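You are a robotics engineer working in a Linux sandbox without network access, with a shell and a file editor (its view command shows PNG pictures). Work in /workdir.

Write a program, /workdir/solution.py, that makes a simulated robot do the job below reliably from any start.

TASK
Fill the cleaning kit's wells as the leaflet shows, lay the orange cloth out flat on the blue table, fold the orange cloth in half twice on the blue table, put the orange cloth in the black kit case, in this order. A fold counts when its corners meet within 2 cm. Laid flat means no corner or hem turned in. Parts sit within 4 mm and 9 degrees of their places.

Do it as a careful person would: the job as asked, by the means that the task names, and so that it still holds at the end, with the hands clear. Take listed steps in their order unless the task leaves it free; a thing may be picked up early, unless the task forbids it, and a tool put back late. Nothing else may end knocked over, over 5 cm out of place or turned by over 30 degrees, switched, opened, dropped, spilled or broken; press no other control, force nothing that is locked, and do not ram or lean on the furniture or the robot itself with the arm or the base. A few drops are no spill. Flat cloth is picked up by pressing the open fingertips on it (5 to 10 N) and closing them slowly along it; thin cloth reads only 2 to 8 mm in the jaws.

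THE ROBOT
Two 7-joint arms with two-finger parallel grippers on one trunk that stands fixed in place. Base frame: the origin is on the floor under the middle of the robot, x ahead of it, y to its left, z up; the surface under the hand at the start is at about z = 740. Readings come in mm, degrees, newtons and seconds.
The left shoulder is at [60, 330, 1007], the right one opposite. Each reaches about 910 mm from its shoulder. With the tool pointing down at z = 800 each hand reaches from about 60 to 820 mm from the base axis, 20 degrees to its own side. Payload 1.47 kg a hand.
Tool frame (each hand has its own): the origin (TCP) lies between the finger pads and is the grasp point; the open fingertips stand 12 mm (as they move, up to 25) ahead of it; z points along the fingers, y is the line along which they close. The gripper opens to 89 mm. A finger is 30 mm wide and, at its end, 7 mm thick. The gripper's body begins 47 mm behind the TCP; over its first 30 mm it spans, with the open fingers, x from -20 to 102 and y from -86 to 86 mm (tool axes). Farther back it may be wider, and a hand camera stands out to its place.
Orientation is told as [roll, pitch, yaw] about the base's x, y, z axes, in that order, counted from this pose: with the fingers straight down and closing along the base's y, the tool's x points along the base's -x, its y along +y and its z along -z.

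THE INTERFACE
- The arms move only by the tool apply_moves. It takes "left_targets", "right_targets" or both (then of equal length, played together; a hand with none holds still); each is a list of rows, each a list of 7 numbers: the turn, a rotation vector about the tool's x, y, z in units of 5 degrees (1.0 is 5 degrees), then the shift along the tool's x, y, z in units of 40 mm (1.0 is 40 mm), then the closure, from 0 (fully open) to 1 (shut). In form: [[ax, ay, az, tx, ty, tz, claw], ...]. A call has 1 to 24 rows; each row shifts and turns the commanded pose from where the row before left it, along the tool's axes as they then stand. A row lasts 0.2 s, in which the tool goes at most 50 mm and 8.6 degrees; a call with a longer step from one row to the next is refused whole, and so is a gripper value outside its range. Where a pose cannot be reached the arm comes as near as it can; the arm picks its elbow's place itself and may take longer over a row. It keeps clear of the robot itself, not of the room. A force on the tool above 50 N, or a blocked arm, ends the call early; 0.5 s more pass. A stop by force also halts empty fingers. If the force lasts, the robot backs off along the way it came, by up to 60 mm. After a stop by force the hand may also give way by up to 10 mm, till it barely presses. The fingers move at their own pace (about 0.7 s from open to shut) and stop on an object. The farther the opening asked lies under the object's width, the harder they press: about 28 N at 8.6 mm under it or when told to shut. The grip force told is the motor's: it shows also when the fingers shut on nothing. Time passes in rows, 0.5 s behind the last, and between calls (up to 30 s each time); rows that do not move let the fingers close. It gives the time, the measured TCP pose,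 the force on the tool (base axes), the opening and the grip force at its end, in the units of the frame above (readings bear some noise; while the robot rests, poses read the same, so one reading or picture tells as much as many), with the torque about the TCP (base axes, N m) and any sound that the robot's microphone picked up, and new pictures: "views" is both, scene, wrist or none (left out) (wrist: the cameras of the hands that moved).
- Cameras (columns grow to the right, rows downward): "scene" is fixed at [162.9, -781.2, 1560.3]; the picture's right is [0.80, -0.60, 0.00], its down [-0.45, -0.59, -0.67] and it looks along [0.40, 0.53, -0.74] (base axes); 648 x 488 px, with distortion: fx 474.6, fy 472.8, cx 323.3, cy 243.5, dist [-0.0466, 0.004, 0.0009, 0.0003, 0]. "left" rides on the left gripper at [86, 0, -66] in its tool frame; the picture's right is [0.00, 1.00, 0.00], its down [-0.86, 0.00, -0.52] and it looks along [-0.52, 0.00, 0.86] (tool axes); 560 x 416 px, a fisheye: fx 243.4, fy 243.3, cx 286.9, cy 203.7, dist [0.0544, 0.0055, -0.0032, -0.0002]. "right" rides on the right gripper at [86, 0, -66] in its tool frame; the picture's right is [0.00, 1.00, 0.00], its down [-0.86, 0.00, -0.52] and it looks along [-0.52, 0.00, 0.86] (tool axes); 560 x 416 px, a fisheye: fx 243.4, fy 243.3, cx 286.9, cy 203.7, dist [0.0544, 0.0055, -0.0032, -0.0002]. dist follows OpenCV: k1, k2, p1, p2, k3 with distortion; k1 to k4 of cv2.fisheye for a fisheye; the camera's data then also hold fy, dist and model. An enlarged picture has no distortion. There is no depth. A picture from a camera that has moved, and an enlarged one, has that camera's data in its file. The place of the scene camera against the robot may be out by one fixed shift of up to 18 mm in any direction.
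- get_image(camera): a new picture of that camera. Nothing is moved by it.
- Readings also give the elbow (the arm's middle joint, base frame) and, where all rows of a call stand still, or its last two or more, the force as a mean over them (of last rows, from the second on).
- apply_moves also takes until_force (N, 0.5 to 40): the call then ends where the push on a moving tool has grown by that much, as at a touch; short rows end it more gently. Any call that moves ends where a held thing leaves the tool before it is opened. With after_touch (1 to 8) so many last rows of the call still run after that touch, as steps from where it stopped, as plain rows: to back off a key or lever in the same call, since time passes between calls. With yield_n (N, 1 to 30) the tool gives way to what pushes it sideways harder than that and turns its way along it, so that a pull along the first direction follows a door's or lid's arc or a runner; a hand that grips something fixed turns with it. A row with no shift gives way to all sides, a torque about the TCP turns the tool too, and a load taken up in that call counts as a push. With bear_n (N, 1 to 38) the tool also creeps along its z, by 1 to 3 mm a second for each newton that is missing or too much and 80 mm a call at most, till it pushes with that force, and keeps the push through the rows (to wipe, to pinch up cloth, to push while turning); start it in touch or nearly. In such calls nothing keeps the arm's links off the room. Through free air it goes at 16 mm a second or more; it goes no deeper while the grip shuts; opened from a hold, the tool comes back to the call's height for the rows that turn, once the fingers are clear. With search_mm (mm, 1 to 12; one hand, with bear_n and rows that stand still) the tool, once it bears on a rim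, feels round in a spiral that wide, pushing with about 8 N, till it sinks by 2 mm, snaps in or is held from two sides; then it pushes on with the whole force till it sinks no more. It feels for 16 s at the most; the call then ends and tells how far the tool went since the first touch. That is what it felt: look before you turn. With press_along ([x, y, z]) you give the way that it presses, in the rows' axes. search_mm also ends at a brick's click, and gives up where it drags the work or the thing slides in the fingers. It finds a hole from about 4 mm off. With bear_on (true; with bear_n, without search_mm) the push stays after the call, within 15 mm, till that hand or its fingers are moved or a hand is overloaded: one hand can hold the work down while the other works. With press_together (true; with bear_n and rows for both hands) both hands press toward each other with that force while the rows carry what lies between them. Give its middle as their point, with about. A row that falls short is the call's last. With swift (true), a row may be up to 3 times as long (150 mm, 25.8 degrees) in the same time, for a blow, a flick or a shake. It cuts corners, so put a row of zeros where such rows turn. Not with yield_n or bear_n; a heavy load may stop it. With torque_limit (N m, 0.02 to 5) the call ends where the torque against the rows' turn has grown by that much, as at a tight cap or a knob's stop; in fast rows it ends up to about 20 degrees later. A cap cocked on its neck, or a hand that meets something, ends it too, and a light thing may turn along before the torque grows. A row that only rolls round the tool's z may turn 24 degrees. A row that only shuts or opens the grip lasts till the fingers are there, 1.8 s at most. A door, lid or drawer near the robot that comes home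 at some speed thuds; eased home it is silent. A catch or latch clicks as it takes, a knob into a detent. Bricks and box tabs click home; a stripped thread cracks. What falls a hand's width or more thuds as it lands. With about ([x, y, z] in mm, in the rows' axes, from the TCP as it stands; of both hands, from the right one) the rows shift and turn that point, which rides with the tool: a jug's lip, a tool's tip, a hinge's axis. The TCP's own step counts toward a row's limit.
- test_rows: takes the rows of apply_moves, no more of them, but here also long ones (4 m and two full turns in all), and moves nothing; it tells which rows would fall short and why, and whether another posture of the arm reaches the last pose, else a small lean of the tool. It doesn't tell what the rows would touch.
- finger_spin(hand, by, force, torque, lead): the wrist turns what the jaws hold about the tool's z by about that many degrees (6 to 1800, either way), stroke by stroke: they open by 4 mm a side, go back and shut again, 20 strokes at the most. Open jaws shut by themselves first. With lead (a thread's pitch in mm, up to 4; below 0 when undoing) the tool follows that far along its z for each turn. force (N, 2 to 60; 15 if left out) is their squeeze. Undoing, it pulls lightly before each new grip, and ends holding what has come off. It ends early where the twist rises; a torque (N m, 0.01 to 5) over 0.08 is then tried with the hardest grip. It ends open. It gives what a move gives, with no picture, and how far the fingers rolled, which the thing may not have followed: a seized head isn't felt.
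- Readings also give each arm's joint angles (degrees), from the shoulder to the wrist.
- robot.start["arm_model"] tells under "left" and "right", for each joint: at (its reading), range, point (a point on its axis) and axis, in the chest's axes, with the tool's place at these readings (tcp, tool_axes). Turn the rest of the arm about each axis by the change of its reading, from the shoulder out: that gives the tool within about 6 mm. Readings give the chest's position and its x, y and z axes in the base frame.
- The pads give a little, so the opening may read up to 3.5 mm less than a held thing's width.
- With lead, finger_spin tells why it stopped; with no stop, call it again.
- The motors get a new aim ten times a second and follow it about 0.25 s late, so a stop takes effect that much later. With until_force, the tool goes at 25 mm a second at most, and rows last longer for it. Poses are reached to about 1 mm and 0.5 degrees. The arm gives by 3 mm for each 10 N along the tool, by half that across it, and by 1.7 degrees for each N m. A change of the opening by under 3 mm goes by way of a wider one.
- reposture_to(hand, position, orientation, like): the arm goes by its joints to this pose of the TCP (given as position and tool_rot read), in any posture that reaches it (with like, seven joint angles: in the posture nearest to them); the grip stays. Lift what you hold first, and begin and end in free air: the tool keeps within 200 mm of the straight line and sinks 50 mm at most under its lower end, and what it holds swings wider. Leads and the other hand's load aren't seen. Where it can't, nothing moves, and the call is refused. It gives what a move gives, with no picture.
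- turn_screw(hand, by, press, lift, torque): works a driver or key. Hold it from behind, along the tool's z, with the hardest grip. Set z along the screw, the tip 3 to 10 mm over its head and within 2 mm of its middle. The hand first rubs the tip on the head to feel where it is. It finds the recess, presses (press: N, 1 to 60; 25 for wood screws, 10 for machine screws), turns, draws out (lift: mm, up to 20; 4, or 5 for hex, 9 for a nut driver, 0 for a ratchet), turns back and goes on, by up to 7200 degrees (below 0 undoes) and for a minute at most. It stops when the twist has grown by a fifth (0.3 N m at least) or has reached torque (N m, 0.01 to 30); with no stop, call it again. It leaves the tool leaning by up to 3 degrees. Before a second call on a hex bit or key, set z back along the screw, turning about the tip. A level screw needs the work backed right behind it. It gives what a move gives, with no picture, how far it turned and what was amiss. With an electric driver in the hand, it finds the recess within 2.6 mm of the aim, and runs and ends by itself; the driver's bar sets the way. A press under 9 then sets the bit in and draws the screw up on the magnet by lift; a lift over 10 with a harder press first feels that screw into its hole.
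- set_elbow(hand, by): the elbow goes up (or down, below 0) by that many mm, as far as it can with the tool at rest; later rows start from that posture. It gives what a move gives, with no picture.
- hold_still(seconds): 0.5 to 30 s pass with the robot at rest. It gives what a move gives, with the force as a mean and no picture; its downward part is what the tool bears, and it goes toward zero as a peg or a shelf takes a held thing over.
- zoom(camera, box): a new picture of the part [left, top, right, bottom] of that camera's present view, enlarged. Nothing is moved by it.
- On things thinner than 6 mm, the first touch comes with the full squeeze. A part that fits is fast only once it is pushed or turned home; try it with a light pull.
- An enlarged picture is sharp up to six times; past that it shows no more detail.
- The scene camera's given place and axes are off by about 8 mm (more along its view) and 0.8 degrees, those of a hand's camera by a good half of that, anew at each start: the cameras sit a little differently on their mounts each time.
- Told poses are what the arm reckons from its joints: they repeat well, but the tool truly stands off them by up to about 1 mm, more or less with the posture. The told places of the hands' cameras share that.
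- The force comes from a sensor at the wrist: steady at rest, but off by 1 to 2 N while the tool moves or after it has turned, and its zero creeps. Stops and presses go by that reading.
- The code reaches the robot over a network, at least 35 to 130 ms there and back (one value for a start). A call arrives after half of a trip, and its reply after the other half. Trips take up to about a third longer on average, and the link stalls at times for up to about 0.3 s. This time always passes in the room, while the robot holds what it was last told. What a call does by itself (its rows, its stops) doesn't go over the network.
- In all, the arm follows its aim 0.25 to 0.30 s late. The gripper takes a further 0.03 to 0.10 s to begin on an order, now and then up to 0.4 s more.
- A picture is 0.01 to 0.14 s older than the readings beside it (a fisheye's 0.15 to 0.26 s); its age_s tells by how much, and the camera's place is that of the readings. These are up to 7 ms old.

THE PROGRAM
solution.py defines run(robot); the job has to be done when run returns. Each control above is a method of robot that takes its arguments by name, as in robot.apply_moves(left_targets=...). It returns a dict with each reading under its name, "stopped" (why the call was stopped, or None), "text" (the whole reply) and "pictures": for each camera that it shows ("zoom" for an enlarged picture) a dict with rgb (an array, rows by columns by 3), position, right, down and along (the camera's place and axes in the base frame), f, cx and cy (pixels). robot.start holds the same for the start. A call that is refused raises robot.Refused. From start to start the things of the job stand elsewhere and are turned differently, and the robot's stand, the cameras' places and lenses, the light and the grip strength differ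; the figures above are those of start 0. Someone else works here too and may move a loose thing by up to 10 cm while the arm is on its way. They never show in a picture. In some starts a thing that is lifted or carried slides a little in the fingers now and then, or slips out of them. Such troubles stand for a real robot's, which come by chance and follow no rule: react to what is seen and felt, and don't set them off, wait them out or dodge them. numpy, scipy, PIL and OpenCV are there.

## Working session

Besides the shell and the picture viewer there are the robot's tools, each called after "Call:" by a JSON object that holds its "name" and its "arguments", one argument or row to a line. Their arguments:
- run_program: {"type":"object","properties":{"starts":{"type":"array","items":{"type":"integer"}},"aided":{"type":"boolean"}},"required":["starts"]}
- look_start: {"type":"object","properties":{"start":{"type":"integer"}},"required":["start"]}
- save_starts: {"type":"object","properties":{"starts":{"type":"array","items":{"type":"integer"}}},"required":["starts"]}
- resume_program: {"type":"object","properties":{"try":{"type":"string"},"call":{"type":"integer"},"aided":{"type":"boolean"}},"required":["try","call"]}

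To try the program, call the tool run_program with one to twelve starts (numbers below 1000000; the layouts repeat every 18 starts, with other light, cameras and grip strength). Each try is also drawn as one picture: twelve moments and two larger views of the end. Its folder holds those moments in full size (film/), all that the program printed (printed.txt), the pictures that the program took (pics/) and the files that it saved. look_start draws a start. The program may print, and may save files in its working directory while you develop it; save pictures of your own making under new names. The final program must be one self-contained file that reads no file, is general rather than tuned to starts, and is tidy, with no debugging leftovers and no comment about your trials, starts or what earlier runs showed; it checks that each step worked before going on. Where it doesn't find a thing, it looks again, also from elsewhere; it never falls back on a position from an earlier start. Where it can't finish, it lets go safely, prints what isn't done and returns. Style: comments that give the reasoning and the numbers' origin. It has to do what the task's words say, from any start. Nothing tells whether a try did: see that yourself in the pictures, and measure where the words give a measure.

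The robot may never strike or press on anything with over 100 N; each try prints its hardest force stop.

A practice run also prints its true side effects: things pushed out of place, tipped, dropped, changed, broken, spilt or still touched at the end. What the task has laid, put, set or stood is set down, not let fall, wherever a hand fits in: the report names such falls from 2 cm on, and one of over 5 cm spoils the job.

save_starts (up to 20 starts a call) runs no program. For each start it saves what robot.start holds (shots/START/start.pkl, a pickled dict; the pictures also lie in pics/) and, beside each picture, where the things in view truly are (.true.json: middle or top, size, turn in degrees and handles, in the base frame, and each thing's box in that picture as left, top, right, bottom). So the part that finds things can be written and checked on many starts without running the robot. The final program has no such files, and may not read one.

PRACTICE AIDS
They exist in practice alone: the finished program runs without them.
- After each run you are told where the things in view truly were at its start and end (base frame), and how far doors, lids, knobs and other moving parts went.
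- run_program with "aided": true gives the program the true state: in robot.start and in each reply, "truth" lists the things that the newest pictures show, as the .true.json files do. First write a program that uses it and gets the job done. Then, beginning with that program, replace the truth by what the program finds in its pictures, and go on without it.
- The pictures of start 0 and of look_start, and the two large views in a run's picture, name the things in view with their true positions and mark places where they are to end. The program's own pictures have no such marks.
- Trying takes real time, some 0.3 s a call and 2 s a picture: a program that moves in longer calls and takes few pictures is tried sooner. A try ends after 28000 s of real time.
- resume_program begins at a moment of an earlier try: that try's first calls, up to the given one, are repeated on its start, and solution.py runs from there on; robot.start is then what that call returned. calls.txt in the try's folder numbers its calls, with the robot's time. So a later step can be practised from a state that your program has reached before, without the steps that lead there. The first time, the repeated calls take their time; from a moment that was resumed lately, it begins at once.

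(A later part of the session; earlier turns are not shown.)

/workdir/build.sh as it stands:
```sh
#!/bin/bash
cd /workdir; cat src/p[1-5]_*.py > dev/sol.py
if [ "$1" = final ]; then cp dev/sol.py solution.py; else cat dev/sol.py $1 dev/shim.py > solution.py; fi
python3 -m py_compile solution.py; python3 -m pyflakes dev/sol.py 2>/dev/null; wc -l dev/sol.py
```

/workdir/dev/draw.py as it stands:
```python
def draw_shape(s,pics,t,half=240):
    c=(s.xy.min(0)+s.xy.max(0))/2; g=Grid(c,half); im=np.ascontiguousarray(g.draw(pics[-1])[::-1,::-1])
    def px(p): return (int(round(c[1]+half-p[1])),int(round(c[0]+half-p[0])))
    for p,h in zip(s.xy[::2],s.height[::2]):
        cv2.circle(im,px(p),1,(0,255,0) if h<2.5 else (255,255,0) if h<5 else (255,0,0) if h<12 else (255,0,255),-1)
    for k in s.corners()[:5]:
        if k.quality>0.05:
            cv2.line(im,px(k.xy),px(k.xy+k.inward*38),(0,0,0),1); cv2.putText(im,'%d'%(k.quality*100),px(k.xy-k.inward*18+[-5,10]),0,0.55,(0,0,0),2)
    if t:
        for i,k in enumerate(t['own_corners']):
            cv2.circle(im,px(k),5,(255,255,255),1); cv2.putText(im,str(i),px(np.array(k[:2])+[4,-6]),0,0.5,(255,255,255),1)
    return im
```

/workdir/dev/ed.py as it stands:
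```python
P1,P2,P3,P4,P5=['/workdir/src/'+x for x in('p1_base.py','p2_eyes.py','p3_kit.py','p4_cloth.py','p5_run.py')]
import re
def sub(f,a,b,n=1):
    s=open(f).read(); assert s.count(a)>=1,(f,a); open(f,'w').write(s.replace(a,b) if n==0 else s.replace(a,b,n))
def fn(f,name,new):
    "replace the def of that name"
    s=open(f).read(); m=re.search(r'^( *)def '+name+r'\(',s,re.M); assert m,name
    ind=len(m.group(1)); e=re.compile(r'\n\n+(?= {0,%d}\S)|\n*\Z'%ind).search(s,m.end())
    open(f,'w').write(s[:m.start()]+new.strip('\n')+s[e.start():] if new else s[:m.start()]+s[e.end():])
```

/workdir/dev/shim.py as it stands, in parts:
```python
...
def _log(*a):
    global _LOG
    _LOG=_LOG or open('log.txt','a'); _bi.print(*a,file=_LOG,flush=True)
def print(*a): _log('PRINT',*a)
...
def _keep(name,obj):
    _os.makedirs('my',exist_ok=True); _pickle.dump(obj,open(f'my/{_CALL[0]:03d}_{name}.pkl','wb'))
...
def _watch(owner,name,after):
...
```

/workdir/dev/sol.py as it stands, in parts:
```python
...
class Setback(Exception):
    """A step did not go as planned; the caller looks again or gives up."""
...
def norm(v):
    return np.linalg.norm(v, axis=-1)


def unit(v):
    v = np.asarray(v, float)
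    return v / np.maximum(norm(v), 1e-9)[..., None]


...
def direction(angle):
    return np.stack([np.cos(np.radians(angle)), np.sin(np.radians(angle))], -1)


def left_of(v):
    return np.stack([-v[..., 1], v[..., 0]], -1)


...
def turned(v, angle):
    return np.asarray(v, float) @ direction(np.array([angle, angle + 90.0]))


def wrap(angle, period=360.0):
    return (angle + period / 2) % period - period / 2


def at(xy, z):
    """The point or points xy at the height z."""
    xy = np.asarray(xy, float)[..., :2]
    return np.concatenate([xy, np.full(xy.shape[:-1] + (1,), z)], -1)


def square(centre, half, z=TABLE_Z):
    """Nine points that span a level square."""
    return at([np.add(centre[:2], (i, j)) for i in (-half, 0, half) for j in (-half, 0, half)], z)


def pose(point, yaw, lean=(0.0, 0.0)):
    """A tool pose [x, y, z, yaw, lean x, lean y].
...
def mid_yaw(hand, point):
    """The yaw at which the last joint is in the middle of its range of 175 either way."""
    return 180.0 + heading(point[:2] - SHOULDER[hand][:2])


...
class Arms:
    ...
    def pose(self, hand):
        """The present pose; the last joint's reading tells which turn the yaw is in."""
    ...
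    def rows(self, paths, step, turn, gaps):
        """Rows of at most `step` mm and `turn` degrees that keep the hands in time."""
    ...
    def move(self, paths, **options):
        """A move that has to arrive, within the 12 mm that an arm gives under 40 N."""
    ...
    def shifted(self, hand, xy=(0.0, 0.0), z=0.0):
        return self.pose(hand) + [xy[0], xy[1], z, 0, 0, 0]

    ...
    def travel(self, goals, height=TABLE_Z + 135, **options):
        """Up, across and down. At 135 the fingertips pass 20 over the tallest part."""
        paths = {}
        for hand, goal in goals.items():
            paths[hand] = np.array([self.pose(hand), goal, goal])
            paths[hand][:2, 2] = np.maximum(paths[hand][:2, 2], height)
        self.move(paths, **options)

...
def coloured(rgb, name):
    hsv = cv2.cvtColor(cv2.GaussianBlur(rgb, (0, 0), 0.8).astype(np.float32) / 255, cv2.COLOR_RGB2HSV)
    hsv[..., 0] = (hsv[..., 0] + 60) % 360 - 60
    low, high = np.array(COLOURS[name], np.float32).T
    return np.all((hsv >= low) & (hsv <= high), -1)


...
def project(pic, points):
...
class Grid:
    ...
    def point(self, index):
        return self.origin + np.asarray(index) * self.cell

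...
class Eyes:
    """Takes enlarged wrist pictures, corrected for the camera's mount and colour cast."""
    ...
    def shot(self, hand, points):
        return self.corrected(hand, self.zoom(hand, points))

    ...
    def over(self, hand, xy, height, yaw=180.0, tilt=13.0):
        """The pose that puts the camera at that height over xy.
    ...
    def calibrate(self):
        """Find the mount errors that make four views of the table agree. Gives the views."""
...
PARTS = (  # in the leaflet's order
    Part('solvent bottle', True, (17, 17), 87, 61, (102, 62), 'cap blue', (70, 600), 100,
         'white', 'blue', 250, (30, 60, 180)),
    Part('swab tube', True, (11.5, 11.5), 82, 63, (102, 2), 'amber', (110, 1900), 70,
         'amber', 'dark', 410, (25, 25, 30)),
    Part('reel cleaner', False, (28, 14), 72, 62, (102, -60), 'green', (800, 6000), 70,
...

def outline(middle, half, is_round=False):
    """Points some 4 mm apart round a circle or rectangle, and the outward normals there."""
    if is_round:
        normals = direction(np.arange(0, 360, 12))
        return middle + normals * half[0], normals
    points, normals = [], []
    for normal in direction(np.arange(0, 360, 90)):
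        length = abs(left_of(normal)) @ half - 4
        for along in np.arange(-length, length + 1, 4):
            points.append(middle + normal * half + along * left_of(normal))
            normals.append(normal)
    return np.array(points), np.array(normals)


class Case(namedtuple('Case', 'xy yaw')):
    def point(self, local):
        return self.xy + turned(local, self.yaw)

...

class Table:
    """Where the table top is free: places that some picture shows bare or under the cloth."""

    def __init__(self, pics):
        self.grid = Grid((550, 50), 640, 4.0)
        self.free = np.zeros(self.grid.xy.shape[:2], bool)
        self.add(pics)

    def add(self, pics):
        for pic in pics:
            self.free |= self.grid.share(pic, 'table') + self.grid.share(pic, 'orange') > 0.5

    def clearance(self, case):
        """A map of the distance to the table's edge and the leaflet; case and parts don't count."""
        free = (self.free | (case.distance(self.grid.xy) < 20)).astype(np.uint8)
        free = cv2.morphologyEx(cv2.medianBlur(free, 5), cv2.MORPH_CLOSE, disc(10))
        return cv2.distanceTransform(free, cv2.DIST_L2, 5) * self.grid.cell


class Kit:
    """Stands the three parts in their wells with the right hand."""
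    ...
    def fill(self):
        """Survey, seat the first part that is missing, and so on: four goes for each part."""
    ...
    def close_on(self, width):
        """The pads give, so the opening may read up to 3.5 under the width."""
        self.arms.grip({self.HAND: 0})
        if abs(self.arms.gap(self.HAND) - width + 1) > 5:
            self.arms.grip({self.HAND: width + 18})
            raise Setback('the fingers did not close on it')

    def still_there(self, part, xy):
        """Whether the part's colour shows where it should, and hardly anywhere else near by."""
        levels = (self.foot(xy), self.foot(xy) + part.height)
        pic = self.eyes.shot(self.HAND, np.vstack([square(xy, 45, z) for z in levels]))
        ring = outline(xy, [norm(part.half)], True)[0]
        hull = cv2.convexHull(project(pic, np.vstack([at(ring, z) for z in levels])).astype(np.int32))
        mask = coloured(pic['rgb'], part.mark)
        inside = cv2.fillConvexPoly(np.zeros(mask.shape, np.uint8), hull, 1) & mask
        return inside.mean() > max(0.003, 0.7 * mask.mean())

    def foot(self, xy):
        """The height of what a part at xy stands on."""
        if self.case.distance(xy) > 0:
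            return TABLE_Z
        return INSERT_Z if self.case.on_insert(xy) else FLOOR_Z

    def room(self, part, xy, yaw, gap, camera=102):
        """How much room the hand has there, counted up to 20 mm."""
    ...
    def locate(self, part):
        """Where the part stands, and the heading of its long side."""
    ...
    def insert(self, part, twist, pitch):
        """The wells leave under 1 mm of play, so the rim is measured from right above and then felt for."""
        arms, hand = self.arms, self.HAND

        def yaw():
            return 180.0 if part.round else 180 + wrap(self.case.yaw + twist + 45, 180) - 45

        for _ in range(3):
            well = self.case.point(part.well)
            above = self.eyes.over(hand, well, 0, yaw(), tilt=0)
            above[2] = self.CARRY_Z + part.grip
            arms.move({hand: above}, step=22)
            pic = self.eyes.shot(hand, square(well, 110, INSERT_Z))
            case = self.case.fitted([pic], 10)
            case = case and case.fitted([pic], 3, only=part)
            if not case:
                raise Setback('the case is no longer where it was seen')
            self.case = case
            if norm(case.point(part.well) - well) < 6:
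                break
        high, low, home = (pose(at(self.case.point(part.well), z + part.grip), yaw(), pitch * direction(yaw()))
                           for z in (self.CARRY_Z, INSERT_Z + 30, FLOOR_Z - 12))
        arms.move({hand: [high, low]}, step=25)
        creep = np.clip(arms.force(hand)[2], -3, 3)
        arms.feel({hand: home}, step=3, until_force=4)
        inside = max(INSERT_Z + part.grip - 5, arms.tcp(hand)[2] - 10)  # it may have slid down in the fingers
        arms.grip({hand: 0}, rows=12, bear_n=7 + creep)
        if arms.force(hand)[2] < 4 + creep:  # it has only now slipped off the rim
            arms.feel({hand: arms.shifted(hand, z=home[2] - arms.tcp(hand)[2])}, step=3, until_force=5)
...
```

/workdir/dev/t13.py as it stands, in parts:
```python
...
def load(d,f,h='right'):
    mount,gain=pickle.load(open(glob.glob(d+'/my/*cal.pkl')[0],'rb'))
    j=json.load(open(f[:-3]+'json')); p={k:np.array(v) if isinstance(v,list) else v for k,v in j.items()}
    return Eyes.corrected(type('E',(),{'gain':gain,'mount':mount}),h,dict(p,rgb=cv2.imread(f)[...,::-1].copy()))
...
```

View /workdir/pics/a.png

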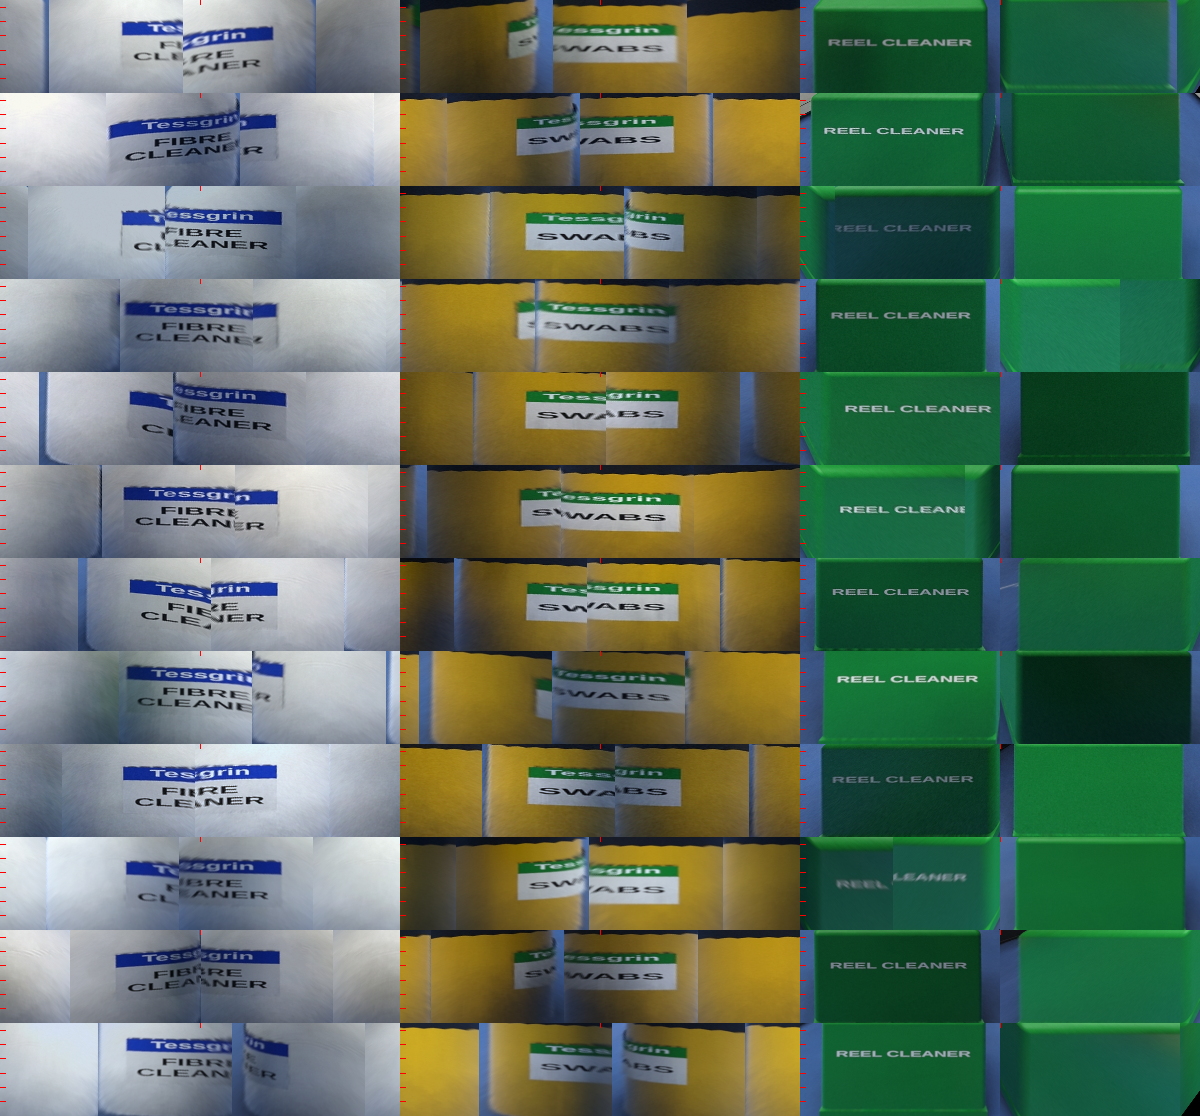

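```bash
cd /workdir/dev; cat > _e.py <<'EOF'
from ed import *
sub(P3,'''def outline(middle, half, is_round=False):
    """Points some 4 mm apart round a circle or rectangle, and the outward normals there."""
    if is_round:
        normals = direction(np.arange(0, 360, 12))''','''def outline(middle, half, is_round=False, degrees=12):
    """Points 4 mm apart round a rectangle or so many degrees round a circle, and the outward normals there."""
    if is_round:
        normals = direction(np.arange(0, 360, degrees))''')
sub(P3,'''class Table:
''','''def label_heading(pics, part, foot, long_side):
    """The heading that a standing part's label faces, from pictures all round it.

    On all three parts the print crosses the heights from 35 to 60, where the bare body is plain.
    """
    def columns(pic, points):
        pixels = project(pic, [at(points, foot[2] + height) for height in range(35, 60)])
        return np.log(cv2.remap(pic['rgb'], pixels.astype(np.float32), None, cv2.INTER_LINEAR) + 20.0)

    def axis(pic):
        """Midway between a round part's edges: 1 mm aside would turn the tube's label by 5 degrees."""
        across = left_of(unit((pic['position'] - foot)[:2]))
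        trials = foot[:2] + np.outer(np.arange(-4, 4, 0.2), across)
        edges = [np.subtract(*(columns(pic, trials + (side * part.half[0] + step) * across) for step in (-1, 1)))
                 for side in (-1, 1)]
        return trials[norm(np.array(edges)).sum((0, 1)).argmax()] if part.round else foot[:2]

    ring, normals = (turned(v, long_side) for v in outline(0, np.array(part.half), part.round, 2))
    contrasts = [np.ptp(gaussian_filter1d(columns(pic, axis(pic) + ring)[..., 0], 1, axis=0), axis=0) for pic in pics]
    squarest = np.argmax([normals @ unit((pic['position'] - foot)[:2]) for pic in pics], 0)
    printed = np.choose(squarest, contrasts).clip(0, 0.7)  # print halves the red at the least, shading far less
    headings = np.arange(360) if part.round else long_side + np.array([-90, 90])
    return headings[np.argmax((direction(headings) @ normals.T > np.cos(np.radians(70))) @ printed)]  # it spans 140


class Table:
''')
EOF
python3 _e.py; cd ..; cat src/p[1-5]_*.py > dev/sol.py; cat > dev/t22.py <<'E'
import sys,pickle,glob; sys.path.insert(0,'dev')
import sol; from sol import *
P={p.name:p for p in PARTS}; rows={n:[] for n in P}; C={n:[] for n in P}
ch=np.choose
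def spy(a,b): r=ch(a,b); spy.r=r; return r
np.choose=spy
for f in sorted(glob.glob('runs/%s_*/my/*label.pkl'%sys.argv[1])):
    n,xy,ls,out,t=pickle.load(open(f,'rb')); part=P[n]
    h=label_heading([p for y,p in out],part,at(xy,740) if len(xy)==2 else xy,ls); rows[n].append(round(float(wrap(h-t['yaw']+90))))
    N=turned(outline(0,np.array(part.half),part.round,2)[1],ls)@direction(t['yaw']-90)
    C[n].append('%.2f/%.2f'%(np.percentile(spy.r[N>.45],10 if part.round else 50),np.percentile(spy.r[N<(.2 if part.round else -.5)],95 if part.round else 50)))
for n in P: print(n,rows[n],*C[n])
E
python3 dev/t22.py 060
```

```text
solvent bottle [1, -1, 0, -1, -1, -3, -2, -5, -1, 0, 1, 0] 1.01/0.19 1.13/0.12 1.09/0.13 0.92/0.18 0.95/0.14 1.20/0.16 1.17/0.17 0.94/0.23 1.16/0.16 0.78/0.11 0.97/0.29 0.66/0.12
swab tube [-3, -3, -3, -3, -4, -4, -2, -2, -5, 0, -4, 0] 0.71/0.21 0.99/0.08 0.95/0.13 0.85/0.13 0.72/0.16 1.03/0.13 0.99/0.29 0.66/0.11 0.82/0.12 0.84/0.10 0.60/0.19 0.54/0.08
reel cleaner [0, 0, 0, 0, 0, -1, 0, 0, 0, 0, 0, 0] 1.19/0.12 0.85/0.09 0.65/0.05 1.20/0.07 0.90/0.11 1.09/0.08 1.03/0.09 1.07/0.11 0.97/0.10 0.75/0.04 1.08/0.06 1.40/0.10
```

```bash
cd /workdir/dev; cat > _e.py <<'EOF'
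from ed import *
sub(P3,'''    return headings[np.argmax((direction(headings) @ normals.T > np.cos(np.radians(70))) @ printed)]  # it spans 140
''','''    labels = np.clip(direction(headings) @ normals.T, 0.17, 0.5)  # a label ends 70 degrees aside: between 60 and 80
    return headings[np.argmax(labels @ printed)]
''')
fn(P3,'pick','''
    def facing(self, part, xy, long_side):
        """Turn the hand over the part, which takes the camera round it, and find its label."""
        foot, pics = self.foot(xy), []
        for turn in (135, 45, -45, -135):
            self.arms.travel({self.HAND: pose(at(xy, foot + 135), mid_yaw(self.HAND, xy) + turn)})
            pics.append(self.close_up(part, xy))
        return label_heading(pics, part, at(xy, foot), long_side)

    def yaw_in_well(self, part, twist):
        """The leaflet shows all labels toward the case's front, which is the end with the slot."""
        middle = mid_yaw(self.HAND, self.case.point(part.well))
        return middle + wrap(self.case.yaw - 90 + twist - middle)

    def pick(self, part):
        """Lift the part. Gives the hand's yaw against the part's label, and its pitch."""
        arms, hand = self.arms, self.HAND
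        xy, long_side = self.locate(part)
        foot, label, middle = self.foot(xy), self.facing(part, xy, long_side), mid_yaw(hand, xy)
        # Each grip is a yaw and the width that it closes on; the jaws open 9 mm wider a side.
        if part.round:
            grips = [(middle + turn, 2 * part.half[0]) for turn in range(-150, 151, 15)]
        else:
            grips = [(middle + wrap(label + 90 * n - middle), 2 * part.half[n % 2]) for n in range(4)]

        def merit(yaw, width):
            """Room counts most, unless the wrist comes near its stop here or at the well."""
            at_well = self.yaw_in_well(part, yaw - label) - mid_yaw(hand, self.case.point(part.well))
            wound = max(abs(yaw - middle), abs(at_well))
            return self.room(part, xy, yaw, width + 18) - width / 8 - wound / 40 - 3 * max(wound - 150, 0)

        yaw, width = max(grips, key=lambda grip: merit(*grip))
        arms.travel({hand: pose(at(xy, foot + part.height + 38), yaw)}, gaps={hand: width + 18})
        if not self.still_there(part, xy):
            raise Setback('it was moved')
        arms.move({hand: pose(at(xy, foot + part.grip), yaw)}, step=10, until_force=6)
        self.close_on(width)
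        pitch = arms.pose(hand)[4:] @ direction(yaw)  # far out the hand leans; the pads undo only the sideways part
        arms.move({hand: arms.shifted(hand, z=self.CARRY_Z - foot)}, step=25)
        return yaw - label, pitch
''')
sub(P3,'''
        def yaw():
            return 180.0 if part.round else 180 + wrap(self.case.yaw + twist + 45, 180) - 45

''','')
sub(P3,"above = self.eyes.over(hand, well, 0, yaw(), tilt=0)","above = self.eyes.over(hand, well, 0, self.yaw_in_well(part, twist), tilt=0)")
sub(P3,"        high, low, home = (pose(at(self.case.point(part.well), z + part.grip), yaw(), pitch * direction(yaw()))",
"        yaw = self.yaw_in_well(part, twist)\n        high, low, home = (pose(at(self.case.point(part.well), z + part.grip), yaw, pitch * direction(yaw))")
fn(P3,'still_there','''
    def close_up(self, part, xy):
        return self.eyes.shot(self.HAND, np.vstack([square(xy, 45, self.foot(xy) + z) for z in (0, part.height)]))

    def still_there(self, part, xy):
        """Whether the part's colour shows where it should, and hardly anywhere else near by."""
        pic, ring = self.close_up(part, xy), outline(xy, [norm(part.half)], True)[0]
        rings = np.vstack([at(ring, self.foot(xy) + z) for z in (0, part.height)])
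        hull, mask = cv2.convexHull(project(pic, rings).astype(np.int32)), coloured(pic['rgb'], part.mark)
        inside = cv2.fillConvexPoly(np.zeros(mask.shape, np.uint8), hull, 1) & mask
        return inside.mean() > max(0.003, 0.7 * mask.mean())
''')
sub(P3,"    def facing(self, part, xy, long_side):","    def find_label(self, part, xy, long_side):")
sub(P3,"self.facing(part, xy, long_side)","self.find_label(part, xy, long_side)")
sub(P3,'"""Turn the hand over the part, which takes the camera round it, and find its label."""','"""Turning the hand over the part takes the camera round it."""')
EOF
python3 _e.py; cd ..; cat > dev/e10.py <<'E'


def do_job(arms, to_do):
    eyes = Eyes(arms)
    pics = eyes.calibrate()
    table = Table(pics['left'] + pics['right'])
    Kit(arms, eyes, table).fill(); to_do.clear()
E
cat >> dev/watch.py <<'E'

def _w(r,pics,part,foot,ls):
    t=_TRUTH.get(part.name); _keep('label',(part.name,foot,ls,[(0,p) for p in pics],t)); _log('LABEL',part.name,round(r),t and round(wrap(r-t['yaw']+90)))
_watch(globals(),'label_heading',_w)
E
./build.sh dev/e10.py; python3 dev/t22.py 060 | cut -c1-80; cat dev/S2
```

```text
1656 dev/sol.py
solvent bottle [2, 0, 1, -1, -2, 0, -1, -4, 0, 1, 0, 1] 1.01/0.19 1.13/0.12 1.09
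swab tube [-2, -1, 1, -1, 0, -1, 0, 1, -1, -1, -2, 0] 0.71/0.21 0.99/0.08 0.95/0
reel cleaner [0, 0, 0, 0, 0, -1, 0, 0, 0, 0, 0, 0] 1.19/0.12 0.85/0.09 0.65/0.05
#!/bin/bash
# shorter batch summary
/workdir/dev/S $1 | sed -E 's/ [0-3](-[0-3])?\([-0-9,]*\)//g; s/ s[0-9]+,[0-9,]+//g; s/ z[0-9,]+//g; s/: 0\./ ./g; s/draw_back/back/g; s/slide/turn/g; s/ \|//g; s/folding the cloth: //g; s/the cloth does not lie folded in the tray/BADTRAY/g; s/the corners do not meet/BADFOLD/g; s/ hand\): /)/g; s/: MAX / /g; s/<retake> <the hem is not in the fingers>/<nohem>/g'
```

Call:
{"name": "run_program", "arguments": {
  "starts": [20,22,24,26,28,29,30,31,32,33,207,238],
  "aided": true
}}

```text
start 20: the program ran to its end; ended at 212 s after 113 calls; force stops 0; side effects: none; picture: runs/061_start20/film.png
truly, at the start (base frame, mm): solvent bottle middle [680.0, -24.0, 784.0], turned 11.0 degrees; swab tube middle [710.0, -333.0, 781.0], turned -45.0 degrees; reel cleaner middle [627.0, -67.0, 776.0], turned 90.0 degrees; orange cloth middle [570.0, 229.0, 762.0], its own corners [[528.0, 309.0, 748.0], [550.0, 232.0, 742.0], [522.0, 230.0, 758.0], [668.0, 296.0, 741.0]], 24% lying open; blue table top [680.0, 100.0, 740.0], turned -90.0 degrees; black kit case top [490.0, -154.0, 744.0], turned -90.0 degrees
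truly, at the end (base frame, mm): solvent bottle middle [552.0, -292.0, 787.0], turned -89.0 degrees; swab tube middle [491.0, -292.0, 785.0], turned -89.0 degrees; reel cleaner middle [430.0, -291.0, 780.0], turned -90.0 degrees; orange cloth middle [570.0, 229.0, 762.0], its own corners [[528.0, 309.0, 748.0], [550.0, 232.0, 742.0], [522.0, 230.0, 758.0], [668.0, 296.0, 741.0]], 24% lying open; blue table top [680.0, 100.0, 740.0], turned -90.0 degrees; black kit case top [490.0, -154.0, 744.0], turned -90.0 degrees; black kit case middle [490.0, -190.0, 755.0], turned -90.0 degrees

start 22: the program ran to its end; ended at 211 s after 117 calls; force stops 0; side effects: none; picture: runs/061_start22/film.png
truly, at the start (base frame, mm): solvent bottle middle [627.0, 14.0, 784.0], turned 64.0 degrees; swab tube middle [694.0, -134.0, 781.0], turned -88.0 degrees; reel cleaner middle [501.0, -49.0, 776.0], turned -50.0 degrees; orange cloth middle [490.0, 271.0, 760.0], its own corners [[418.0, 324.0, 754.0], [483.0, 266.0, 741.0], [466.0, 242.0, 796.0], [532.0, 374.0, 741.0]], 28% lying open; blue table top [630.0, 50.0, 740.0], turned -90.0 degrees; black kit case top [440.0, -204.0, 744.0], turned -90.0 degrees; black kit case middle [440.0, -240.0, 755.0], turned -90.0 degrees; leaflet middle [850.0, -222.0, 873.0], turned -88.0 degrees
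truly, at the end (base frame, mm): solvent bottle middle [501.0, -342.0, 787.0], turned -90.0 degrees; swab tube middle [443.0, -341.0, 785.0], turned -90.0 degrees; reel cleaner middle [380.0, -343.0, 780.0], turned -91.0 degrees; orange cloth middle [490.0, 271.0, 760.0], its own corners [[418.0, 324.0, 754.0], [483.0, 266.0, 741.0], [466.0, 242.0, 796.0], [532.0, 374.0, 741.0]], 28% lying open; blue table top [630.0, 50.0, 740.0], turned -90.0 degrees; black kit case top [440.0, -204.0, 744.0], turned -90.0 degrees; black kit case middle [440.0, -240.0, 755.0], turned -90.0 degrees

start 24: the program ran to its end; ended at 246 s after 135 calls; force stops 0; side effects: none; picture: runs/061_start24/film.png
truly, at the start (base frame, mm): solvent bottle middle [772.0, -178.0, 784.0], turned -80.0 degrees; swab tube middle [632.0, -241.0, 781.0], turned -50.0 degrees; reel cleaner middle [650.0, -147.0, 776.0], turned -125.0 degrees; orange cloth middle [637.0, 254.0, 761.0], its own corners [[560.0, 306.0, 745.0], [633.0, 255.0, 741.0], [591.0, 197.0, 751.0], [675.0, 352.0, 741.0]], 26% lying open; blue table top [680.0, 50.0, 740.0], turned -90.0 degrees; black kit case top [490.0, -204.0, 744.0], turned -90.0 degrees; black kit case middle [490.0, -240.0, 755.0], turned -90.0 degrees
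truly, at the end (base frame, mm): solvent bottle middle [552.0, -343.0, 787.0], turned -94.0 degrees; swab tube middle [493.0, -343.0, 785.0], turned -90.0 degrees; reel cleaner middle [431.0, -342.0, 780.0], turned -90.0 degrees; orange cloth middle [637.0, 254.0, 761.0], its own corners [[560.0, 306.0, 745.0], [633.0, 255.0, 741.0], [591.0, 197.0, 751.0], [675.0, 352.0, 741.0]], 26% lying open; blue table top [680.0, 50.0, 740.0], turned -90.0 degrees; black kit case top [490.0, -204.0, 744.0], turned -90.0 degrees; black kit case middle [490.0, -240.0, 755.0], turned -90.0 degrees

start 26: the program ran to its end; ended at 249 s after 138 calls; force stops 0; side effects: none; picture: runs/061_start26/film.png
truly, at the start (base frame, mm): solvent bottle middle [619.0, -145.0, 784.0], turned -22.0 degrees; swab tube middle [497.0, 12.0, 781.0], turned 122.0 degrees; reel cleaner middle [627.0, -321.0, 776.0], turned -85.0 degrees; orange cloth middle [477.0, 284.0, 760.0], its own corners [[394.0, 337.0, 751.0], [457.0, 282.0, 741.0], [451.0, 176.0, 742.0], [566.0, 378.0, 741.0]], 30% lying open; blue table top [580.0, 50.0, 740.0], turned -90.0 degrees; black kit case top [390.0, -204.0, 744.0], turned -90.0 degrees; leaflet middle [783.0, -254.0, 873.0], turned -94.0 degrees; black kit case middle [390.0, -240.0, 755.0], turned -90.0 degrees
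truly, at the end (base frame, mm): solvent bottle middle [453.0, -342.0, 787.0], turned -92.0 degrees; swab tube middle [392.0, -343.0, 785.0], turned -96.0 degrees; reel cleaner middle [330.0, -341.0, 780.0], turned -90.0 degrees; orange cloth middle [477.0, 284.0, 760.0], its own corners [[394.0, 337.0, 751.0], [457.0, 282.0, 741.0], [451.0, 176.0, 742.0], [566.0, 378.0, 741.0]], 30% lying open; blue table top [580.0, 50.0, 740.0], turned -90.0 degrees; black kit case top [390.0, -204.0, 744.0], turned -90.0 degrees; black kit case middle [390.0, -240.0, 755.0], turned -90.0 degrees; leaflet middle [783.0, -254.0, 873.0], turned -94.0 degrees

start 28: the program ran to its end; ended at 306 s after 162 calls; force stops 0; side effects: none; picture: runs/061_start28/film.png
truly, at the start (base frame, mm): solvent bottle middle [618.0, -241.0, 784.0], turned 92.0 degrees; swab tube middle [560.0, -54.0, 781.0], turned 76.0 degrees; reel cleaner middle [547.0, -149.0, 776.0], turned -161.0 degrees; orange cloth middle [464.0, 318.0, 763.0], its own corners [[417.0, 395.0, 748.0], [450.0, 317.0, 741.0], [405.0, 286.0, 741.0], [549.0, 385.0, 741.0]], 24% lying open; blue table top [580.0, 150.0, 740.0], turned -90.0 degrees; black kit case top [390.0, -104.0, 744.0], turned -90.0 degrees
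truly, at the end (base frame, mm): solvent bottle middle [453.0, -243.0, 787.0], turned -92.0 degrees; swab tube middle [393.0, -243.0, 785.0], turned -89.0 degrees; reel cleaner middle [330.0, -243.0, 780.0], turned -89.0 degrees; orange cloth middle [464.0, 318.0, 763.0], its own corners [[417.0, 395.0, 748.0], [450.0, 317.0, 741.0], [405.0, 286.0, 741.0], [549.0, 385.0, 741.0]], 24% lying open; blue table top [580.0, 150.0, 740.0], turned -90.0 degrees; black kit case top [390.0, -104.0, 744.0], turned -90.0 degrees; black kit case middle [390.0, -140.0, 755.0], turned -90.0 degrees

start 29: the program ran to its end; ended at 233 s after 131 calls; force stops 0; side effects: none; picture: runs/061_start29/film.png
truly, at the start (base frame, mm): solvent bottle middle [543.0, 55.0, 784.0], turned -87.0 degrees; swab tube middle [616.0, 95.0, 781.0], turned -34.0 degrees; reel cleaner middle [638.0, -83.0, 776.0], turned -155.0 degrees; orange cloth middle [465.0, 391.0, 759.0], its own corners [[398.0, 460.0, 741.0], [461.0, 400.0, 741.0], [403.0, 354.0, 751.0], [546.0, 485.0, 741.0]], 26% lying open; blue table top [580.0, 150.0, 740.0], turned -90.0 degrees; black kit case top [408.0, -246.0, 744.0], turned 1.0 degrees; black kit case middle [444.0, -245.0, 755.0], turned 1.0 degrees
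truly, at the end (base frame, mm): solvent bottle middle [545.0, -180.0, 787.0], turned 1.0 degrees; swab tube middle [547.0, -240.0, 785.0], turned 5.0 degrees; reel cleaner middle [548.0, -302.0, 780.0], turned 2.0 degrees; orange cloth middle [465.0, 391.0, 759.0], its own corners [[398.0, 460.0, 741.0], [461.0, 400.0, 741.0], [403.0, 354.0, 751.0], [546.0, 485.0, 741.0]], 26% lying open; blue table top [580.0, 150.0, 740.0], turned -90.0 degrees; black kit case top [408.0, -246.0, 744.0], turned 1.0 degrees; black kit case middle [444.0, -245.0, 755.0], turned 1.0 degrees

start 30: the program ran to its end; ended at 201 s after 113 calls; force stops 0; side effects: none; picture: runs/061_start30/film.png
truly, at the start (base frame, mm): solvent bottle middle [794.0, -396.0, 784.0], turned -179.0 degrees; swab tube middle [676.0, -80.0, 781.0], turned 154.0 degrees; reel cleaner middle [739.0, -269.0, 776.0], turned -77.0 degrees; orange cloth middle [608.0, 244.0, 763.0], its own corners [[561.0, 323.0, 760.0], [554.0, 251.0, 743.0], [529.0, 212.0, 741.0], [677.0, 309.0, 741.0]], 21% lying open; blue table top [730.0, 50.0, 740.0], turned -90.0 degrees; black kit case top [540.0, -204.0, 744.0], turned -90.0 degrees
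truly, at the end (base frame, mm): solvent bottle middle [602.0, -342.0, 787.0], turned -87.0 degrees; swab tube middle [542.0, -343.0, 785.0], turned -90.0 degrees; reel cleaner middle [478.0, -343.0, 780.0], turned -90.0 degrees; orange cloth middle [608.0, 244.0, 763.0], its own corners [[561.0, 323.0, 760.0], [554.0, 251.0, 743.0], [529.0, 212.0, 741.0], [677.0, 309.0, 741.0]], 21% lying open; blue table top [730.0, 50.0, 740.0], turned -90.0 degrees; black kit case top [539.0, -204.0, 744.0], turned -90.0 degrees; black kit case middle [539.0, -240.0, 755.0], turned -90.0 degrees

start 31: the program ran to its end; ended at 228 s after 131 calls; force stops 0; side effects: none; picture: runs/061_start31/film.png
truly, at the start (base frame, mm): solvent bottle middle [734.0, -360.0, 784.0], turned -19.0 degrees; swab tube middle [709.0, -275.0, 781.0], turned -146.0 degrees; reel cleaner middle [648.0, -148.0, 776.0], turned -14.0 degrees; orange cloth middle [532.0, 209.0, 759.0], its own corners [[461.0, 274.0, 749.0], [522.0, 207.0, 743.0], [490.0, 161.0, 756.0], [592.0, 310.0, 741.0]], 27% lying open; blue table top [680.0, 0.0, 740.0], turned -90.0 degrees; black kit case top [490.0, -254.0, 744.0], turned -90.0 degrees
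truly, at the end (base frame, mm): solvent bottle middle [552.0, -392.0, 787.0], turned -91.0 degrees; swab tube middle [493.0, -392.0, 785.0], turned -92.0 degrees; reel cleaner middle [430.0, -400.0, 787.0], turned -90.0 degrees; orange cloth middle [532.0, 209.0, 759.0], its own corners [[461.0, 274.0, 749.0], [522.0, 207.0, 743.0], [490.0, 161.0, 756.0], [592.0, 310.0, 741.0]], 27% lying open; blue table top [680.0, 0.0, 740.0], turned -90.0 degrees; black kit case top [490.0, -254.0, 744.0], turned -90.0 degrees; black kit case middle [490.0, -290.0, 755.0], turned -90.0 degrees

start 32: the program ran to its end; ended at 224 s after 114 calls; force stops 0; side effects: none; picture: runs/061_start32/film.png
truly, at the start (base frame, mm): solvent bottle middle [670.0, -225.0, 784.0], turned 81.0 degrees; swab tube middle [745.0, -282.0, 781.0], turned 89.0 degrees; reel cleaner middle [709.0, -60.0, 776.0], turned 85.0 degrees; orange cloth middle [613.0, 298.0, 757.0], its own corners [[538.0, 363.0, 743.0], [600.0, 293.0, 741.0], [645.0, 152.0, 741.0], [683.0, 409.0, 741.0]], 36% lying open; blue table top [680.0, 50.0, 740.0], turned -90.0 degrees; black kit case top [490.0, -204.0, 744.0], turned -90.0 degrees; black kit case middle [490.0, -240.0, 755.0], turned -90.0 degrees; leaflet middle [897.0, -237.0, 873.0], turned -91.0 degrees
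truly, at the end (base frame, mm): solvent bottle middle [551.0, -342.0, 787.0], turned -89.0 degrees; swab tube middle [491.0, -342.0, 785.0], turned -90.0 degrees; reel cleaner middle [430.0, -342.0, 780.0], turned -90.0 degrees; orange cloth middle [613.0, 298.0, 757.0], its own corners [[538.0, 363.0, 743.0], [600.0, 293.0, 741.0], [645.0, 152.0, 741.0], [683.0, 409.0, 741.0]], 36% lying open; blue table top [680.0, 50.0, 740.0], turned -90.0 degrees; black kit case top [490.0, -204.0, 744.0], turned -90.0 degrees; black kit case middle [490.0, -240.0, 755.0], turned -90.0 degrees

start 33: the program ran to its end; ended at 237 s after 132 calls; force stops 0; side effects: none; picture: runs/061_start33/film.png
truly, at the start (base frame, mm): solvent bottle middle [651.0, -373.0, 784.0], turned -66.0 degrees; swab tube middle [660.0, -215.0, 781.0], turned 159.0 degrees; reel cleaner middle [512.0, -27.0, 776.0], turned 172.0 degrees; orange cloth middle [497.0, 243.0, 765.0], its own corners [[446.0, 314.0, 750.0], [461.0, 257.0, 741.0], [423.0, 211.0, 742.0], [597.0, 302.0, 741.0]], 22% lying open; blue table top [630.0, 50.0, 740.0], turned -90.0 degrees; black kit case top [440.0, -204.0, 744.0], turned -90.0 degrees; leaflet middle [833.0, -78.0, 873.0], turned -86.0 degrees
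truly, at the end (base frame, mm): solvent bottle middle [502.0, -343.0, 787.0], turned -89.0 degrees; swab tube middle [443.0, -343.0, 785.0], turned -92.0 degrees; reel cleaner middle [380.0, -343.0, 780.0], turned -90.0 degrees; orange cloth middle [497.0, 243.0, 765.0], its own corners [[446.0, 314.0, 750.0], [461.0, 257.0, 741.0], [423.0, 211.0, 742.0], [597.0, 302.0, 741.0]], 22% lying open; blue table top [630.0, 50.0, 740.0], turned -90.0 degrees; black kit case top [440.0, -204.0, 744.0], turned -90.0 degrees; black kit case middle [440.0, -240.0, 755.0], turned -90.0 degrees

start 207: the program ran to its end; ended at 209 s after 114 calls; force stops 0; side effects: none; picture: runs/061_start207/film.png
truly, at the start (base frame, mm): solvent bottle middle [554.0, -192.0, 784.0], turned -25.0 degrees; swab tube middle [607.0, -64.0, 781.0], turned 113.0 degrees; reel cleaner middle [578.0, 102.0, 776.0], turned 12.0 degrees; orange cloth middle [485.0, 337.0, 759.0], its own corners [[421.0, 406.0, 751.0], [480.0, 346.0, 741.0], [425.0, 300.0, 745.0], [563.0, 425.0, 741.0]], 27% lying open; blue table top [580.0, 150.0, 740.0], turned -90.0 degrees; black kit case top [390.0, -104.0, 744.0], turned -90.0 degrees; black kit case middle [390.0, -140.0, 755.0], turned -90.0 degrees; leaflet middle [770.0, -97.0, 873.0], turned -96.0 degrees
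truly, at the end (base frame, mm): solvent bottle middle [453.0, -242.0, 787.0], turned -90.0 degrees; swab tube middle [392.0, -243.0, 785.0], turned -91.0 degrees; reel cleaner middle [331.0, -243.0, 780.0], turned -91.0 degrees; orange cloth middle [485.0, 337.0, 759.0], its own corners [[421.0, 406.0, 751.0], [480.0, 346.0, 741.0], [425.0, 300.0, 745.0], [563.0, 425.0, 741.0]], 27% lying open; blue table top [580.0, 150.0, 740.0], turned -90.0 degrees; black kit case top [390.0, -104.0, 744.0], turned -90.0 degrees; black kit case middle [390.0, -140.0, 755.0], turned -90.0 degrees

start 238: the program ran to its end; ended at 335 s after 182 calls; force stops 0; side effects: none; picture: runs/061_start238/film.png
truly, at the start (base frame, mm): solvent bottle middle [627.0, 14.0, 784.0], turned 64.0 degrees; swab tube middle [694.0, -134.0, 781.0], turned -88.0 degrees; reel cleaner middle [501.0, -49.0, 776.0], turned -50.0 degrees; orange cloth middle [490.0, 271.0, 760.0], its own corners [[418.0, 324.0, 754.0], [483.0, 266.0, 741.0], [466.0, 242.0, 796.0], [532.0, 374.0, 741.0]], 28% lying open; blue table top [630.0, 50.0, 740.0], turned -90.0 degrees; black kit case top [440.0, -204.0, 744.0], turned -90.0 degrees
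truly, at the end (base frame, mm): solvent bottle middle [502.0, -343.0, 787.0], turned -91.0 degrees; swab tube middle [442.0, -343.0, 785.0], turned -90.0 degrees; reel cleaner middle [381.0, -342.0, 780.0], turned -90.0 degrees; orange cloth middle [490.0, 271.0, 760.0], its own corners [[418.0, 324.0, 754.0], [483.0, 266.0, 741.0], [466.0, 242.0, 796.0], [532.0, 374.0, 741.0]], 28% lying open; blue table top [630.0, 50.0, 740.0], turned -90.0 degrees; black kit case top [440.0, -204.0, 744.0], turned -90.0 degrees; black kit case middle [440.0, -240.0, 755.0], turned -90.0 degrees
```

```bash
cd /workdir; cp final_058.py solution.py; for d in runs/061_*; do echo $d $(grep -h "PRINT\|CRASH\|LABEL" $d/log.txt | sed 's/LABEL \(....\)[a-z ]*[-0-9]* /\1:/; s/PRINT//; s/the commanded.*//' | tr '\n' ';'); done; tail -32 runs/061_start31/log.txt | cut -c1-330
```

```text
runs/061_start20 solv:0;swab:-1;reel:0; all done;
runs/061_start207 solv:-1;swab:2;reel:0; all done;
runs/061_start22 solv:-1;swab:-1;reel:0; all done;
runs/061_start238 solv:0;swab:0; swab tube: stopped in row 14 (right hand): the held thing left the tool; ;swab:0;reel:0; reel cleaner: stopped in row 5 (right hand): the held thing left the tool; ;reel:0; reel cleaner: stopped in row 11 (right hand): the held thing left the tool; ;reel:0; all done;
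runs/061_start24 solv:-1;swab:-1; swab tube: stopped in row 5 (right hand): the held thing left the tool; ;swab:0;reel:0; all done;
runs/061_start26 solv:1;swab:1;reel:0; reel cleaner: stopped in row 14 (right hand): the held thing left the tool; ;reel:0; all done;
runs/061_start28 solv:0; solvent bottle: stopped in row 8 (right hand): the held thing left the tool; ;solv:0; solvent bottle: stopped in row 16 (right hand): the held thing left the tool; ;solv:-1;swab:0;reel:0; all done;
runs/061_start29 solv:0;swab:-3;reel:0; all done;
runs/061_start30 solv:0;swab:0;reel:0; all done;
runs/061_start31 solv:-1;swab:-2; swab tube: stopped in row 9 (right hand): the held thing left the tool; ;swab:2;reel:0; reel cleaner: stopped in row 7 (right hand): the held thing left the tool; ; all done;
runs/061_start32 solv:-1;swab:-1;reel:0; all done;
runs/061_start33 solv:-2;swab:0; swab tube: stopped in row 5 (right hand): the held thing left the tool; ;swab:0;reel:0; all done;
93 161.0 fill>pick>order  r[642, -298, 921][0, 0, 153] g22.4 F[0, 0, -1] J[2, 24, 2, 93, -1, 63, 31, 1253]   |swab t ([641, -299, 899], -135.0, 0)
94 164.2 fill>insert>order  r[409, -413, 920][0, 0, -165] g22.4 F[0, 0, 0][0.0, 0.04, 0.0] J[-11, -18, -3, 143, -1, 55, -28, 1302]   |swab t ([408, -414, 898], -93.0, 0)
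96 166.3 fill>insert>order  r[494, -392, 862][0, 0, -164] g22.4 F[0, 0, 0][-0.07, 0.02, 0.0] J[-8, 2, 0, 133, 0, 44, -25, 1297]   |swab t ([493, -393, 840], -92.0, 0)
97 169.5 fill>insert>order {'until_force': 4} r[494, -392, 830][0, 0, -164] g22.4 F[0, 0, 0][0.0, 0.02, 0.0] J[-8, 6, 0, 134, 0, 39, -25, 1292] ['stopped in row 13 (right hand): touch']  |swab t ([493, -392, 808], -92.0, 0)
98 172.5 insert>grip>order {'bear_n': np.float64(7.0)} r[494, -392, 807][0, 0, -164] g22.4 F[-4, 0, 8][0.02, 0.18, -0.01] J[-8, 10, 0, 135, 0, 35, -25, 1287]   |swab t ([493, -393, 785], -92.0, 0)
99 173.9 let_go>grip>order  r[494, -392, 807][0, 0, -164] g35.9 F[0, 0, 0] J[-8, 10, 0, 135, 0, 35, -25, 1287]   |swab t ([493, -392, 785], -92.0, 0)
100 175.2 insert>let_go>order  r[494, -392, 873][0, 0, -164] g35.9 F[0, 0, 0][0.02, -0.01, 0.0] J[-8, 1, 0, 132, 0, 46, -24, 1299]  
101 177.6 views>travel>order  r[492, -300, 1106][0, 12, -180] g88.7 F[0, 0, 0] J[-4, -19, 7, 117, 1, 70, 3, 1301]  
103 179.6 views>travel>order  r[344, -179, 1091][0, 27, 180] g88.7 F[0, 0, 0] J[6, -55, 21, 145, 8, 63, 20, 1214]  
105 181.8 views>travel>order  r[491, -58, 1106][0, 13, 180] g88.7 F[0, 0, 0] J[-5, -3, 39, 100, -6, 72, 36, 1302]  
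SURVEY case [491.9, -289.5] 269.6 {'solv': [554, -391, 820], 'swab': [497, -385, 791], 'reel': [652, -147, 787]} [1, 1, 0]
107 185.1 locate>travel>order  r[566, -147, 898][0, 0, -180] g88.7 F[0, 0, 0] J[-8, 19, 31, 107, -12, 57, 28, 1269]  
TOP reel cleaner [648.5, -148.4] 165.8 ([0.5, -0.4], -0.2)
109 190.1 find_label>travel>order  r[648, -149, 875][0, 0, -28] g88.7 F[0, 1, 0] J[-20, 45, 52, 85, -37, 69, -114, 1190]  
111 193.6 find_label>travel>order  r[649, -148, 875][0, 0, -118] g88.7 F[0, 0, 0] J[-10, 39, 37, 86, -25, 64, -31, 1209]  
113 197.0 find_label>travel>order  r[648, -149, 875][0, 0, 152] g88.7 F[0, 0, 0] J[1, 35, 21, 86, -13, 61, 53, 1220]  
115 200.5 find_label>travel>order  r[649, -148, 875][0, 0, 62] g88.7 F[0, 1, 0] J[14, 33, 4, 87, -2, 60, 136, 1224]  
LABEL reel cleaner 256 0
117 204.3 pick>travel>order  r[648, -149, 850][0, 0, 166] g45.6 F[0, 0, 0] J[0, 37, 22, 88, -15, 58, 40, 1213]  
119 206.9 fill>pick>order {'until_force': 6} r[649, -149, 802][0, 0, 166] g45.6 F[0, 0, 0] J[0, 41, 22, 89, -18, 53, 42, 1196]  
120 208.0 close_on>grip>order  r[649, -149, 802][0, 0, 166] g27.9 F[0, 0, 0] J[0, 41, 22, 89, -18, 53, 42, 1196]   |reel c ([647, -149, 776], -14.0, 1)
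121 209.6 fill>pick>order  r[648, -148, 919][0, 0, 166] g27.9 F[0, 0, -1] J[0, 33, 24, 82, -14, 68, 39, 1227]   |reel c ([646, -149, 893], -14.0, 1)
122 212.8 fill>insert>order  r[432, -305, 919][0, 0, 89] g27.9 F[0, 0, -1][-0.06, 0.02, 0.03] J[-11, -16, 14, 141, 4, 54, 91, 1303]   |reel c ([431, -305, 889], -91.0, 1)
124 215.2 fill>insert>order  r[428, -393, 863][0, 0, 89] g0.0 F[0, 0, 0][-0.06, 0.04, 0.03] J[-16, -9, 6, 145, 2, 44, 79, 1305] ['heard: thud', 'stopped in row 7 (right hand): the held thing left the tool']  |reel c ([430, -400, 787], -90.0, 53)
PRINT reel cleaner: stopped in row 7 (right hand): the held thing left the tool; the commanded pose is now the measured one
125 219.1 views>travel>order  r[491, -301, 1106][0, 13, -180] g88.7 F[0, 0, 0] J[2, -19, 2, 117, 0, 69, 4, 1301]  
127 221.2 views>travel>order  r[344, -180, 1092][0, 27, 180] g88.7 F[0, 0, 0] J[10, -54, 19, 145, 5, 63, 23, 1220]  
129 223.2 views>travel>order  r[491, -58, 1106][0, 13, 180] g88.7 F[0, 0, 0] J[1, -3, 33, 100, -6, 72, 36, 1302]  
SURVEY case [491.1, -289.6] 270.0 {'solv': [553, -386, 826], 'swab': [497, -385, 791], 'reel': [432, -396, 796]} [1, 1, 1]
131 228.2 park>travel>order  r[402, -380, 1020][0, 0, 90] g88.7 F[0, 0, 0] J[-22, -27, 12, 133, 6, 73, 76, 1292]  
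PRINT all done
END
```

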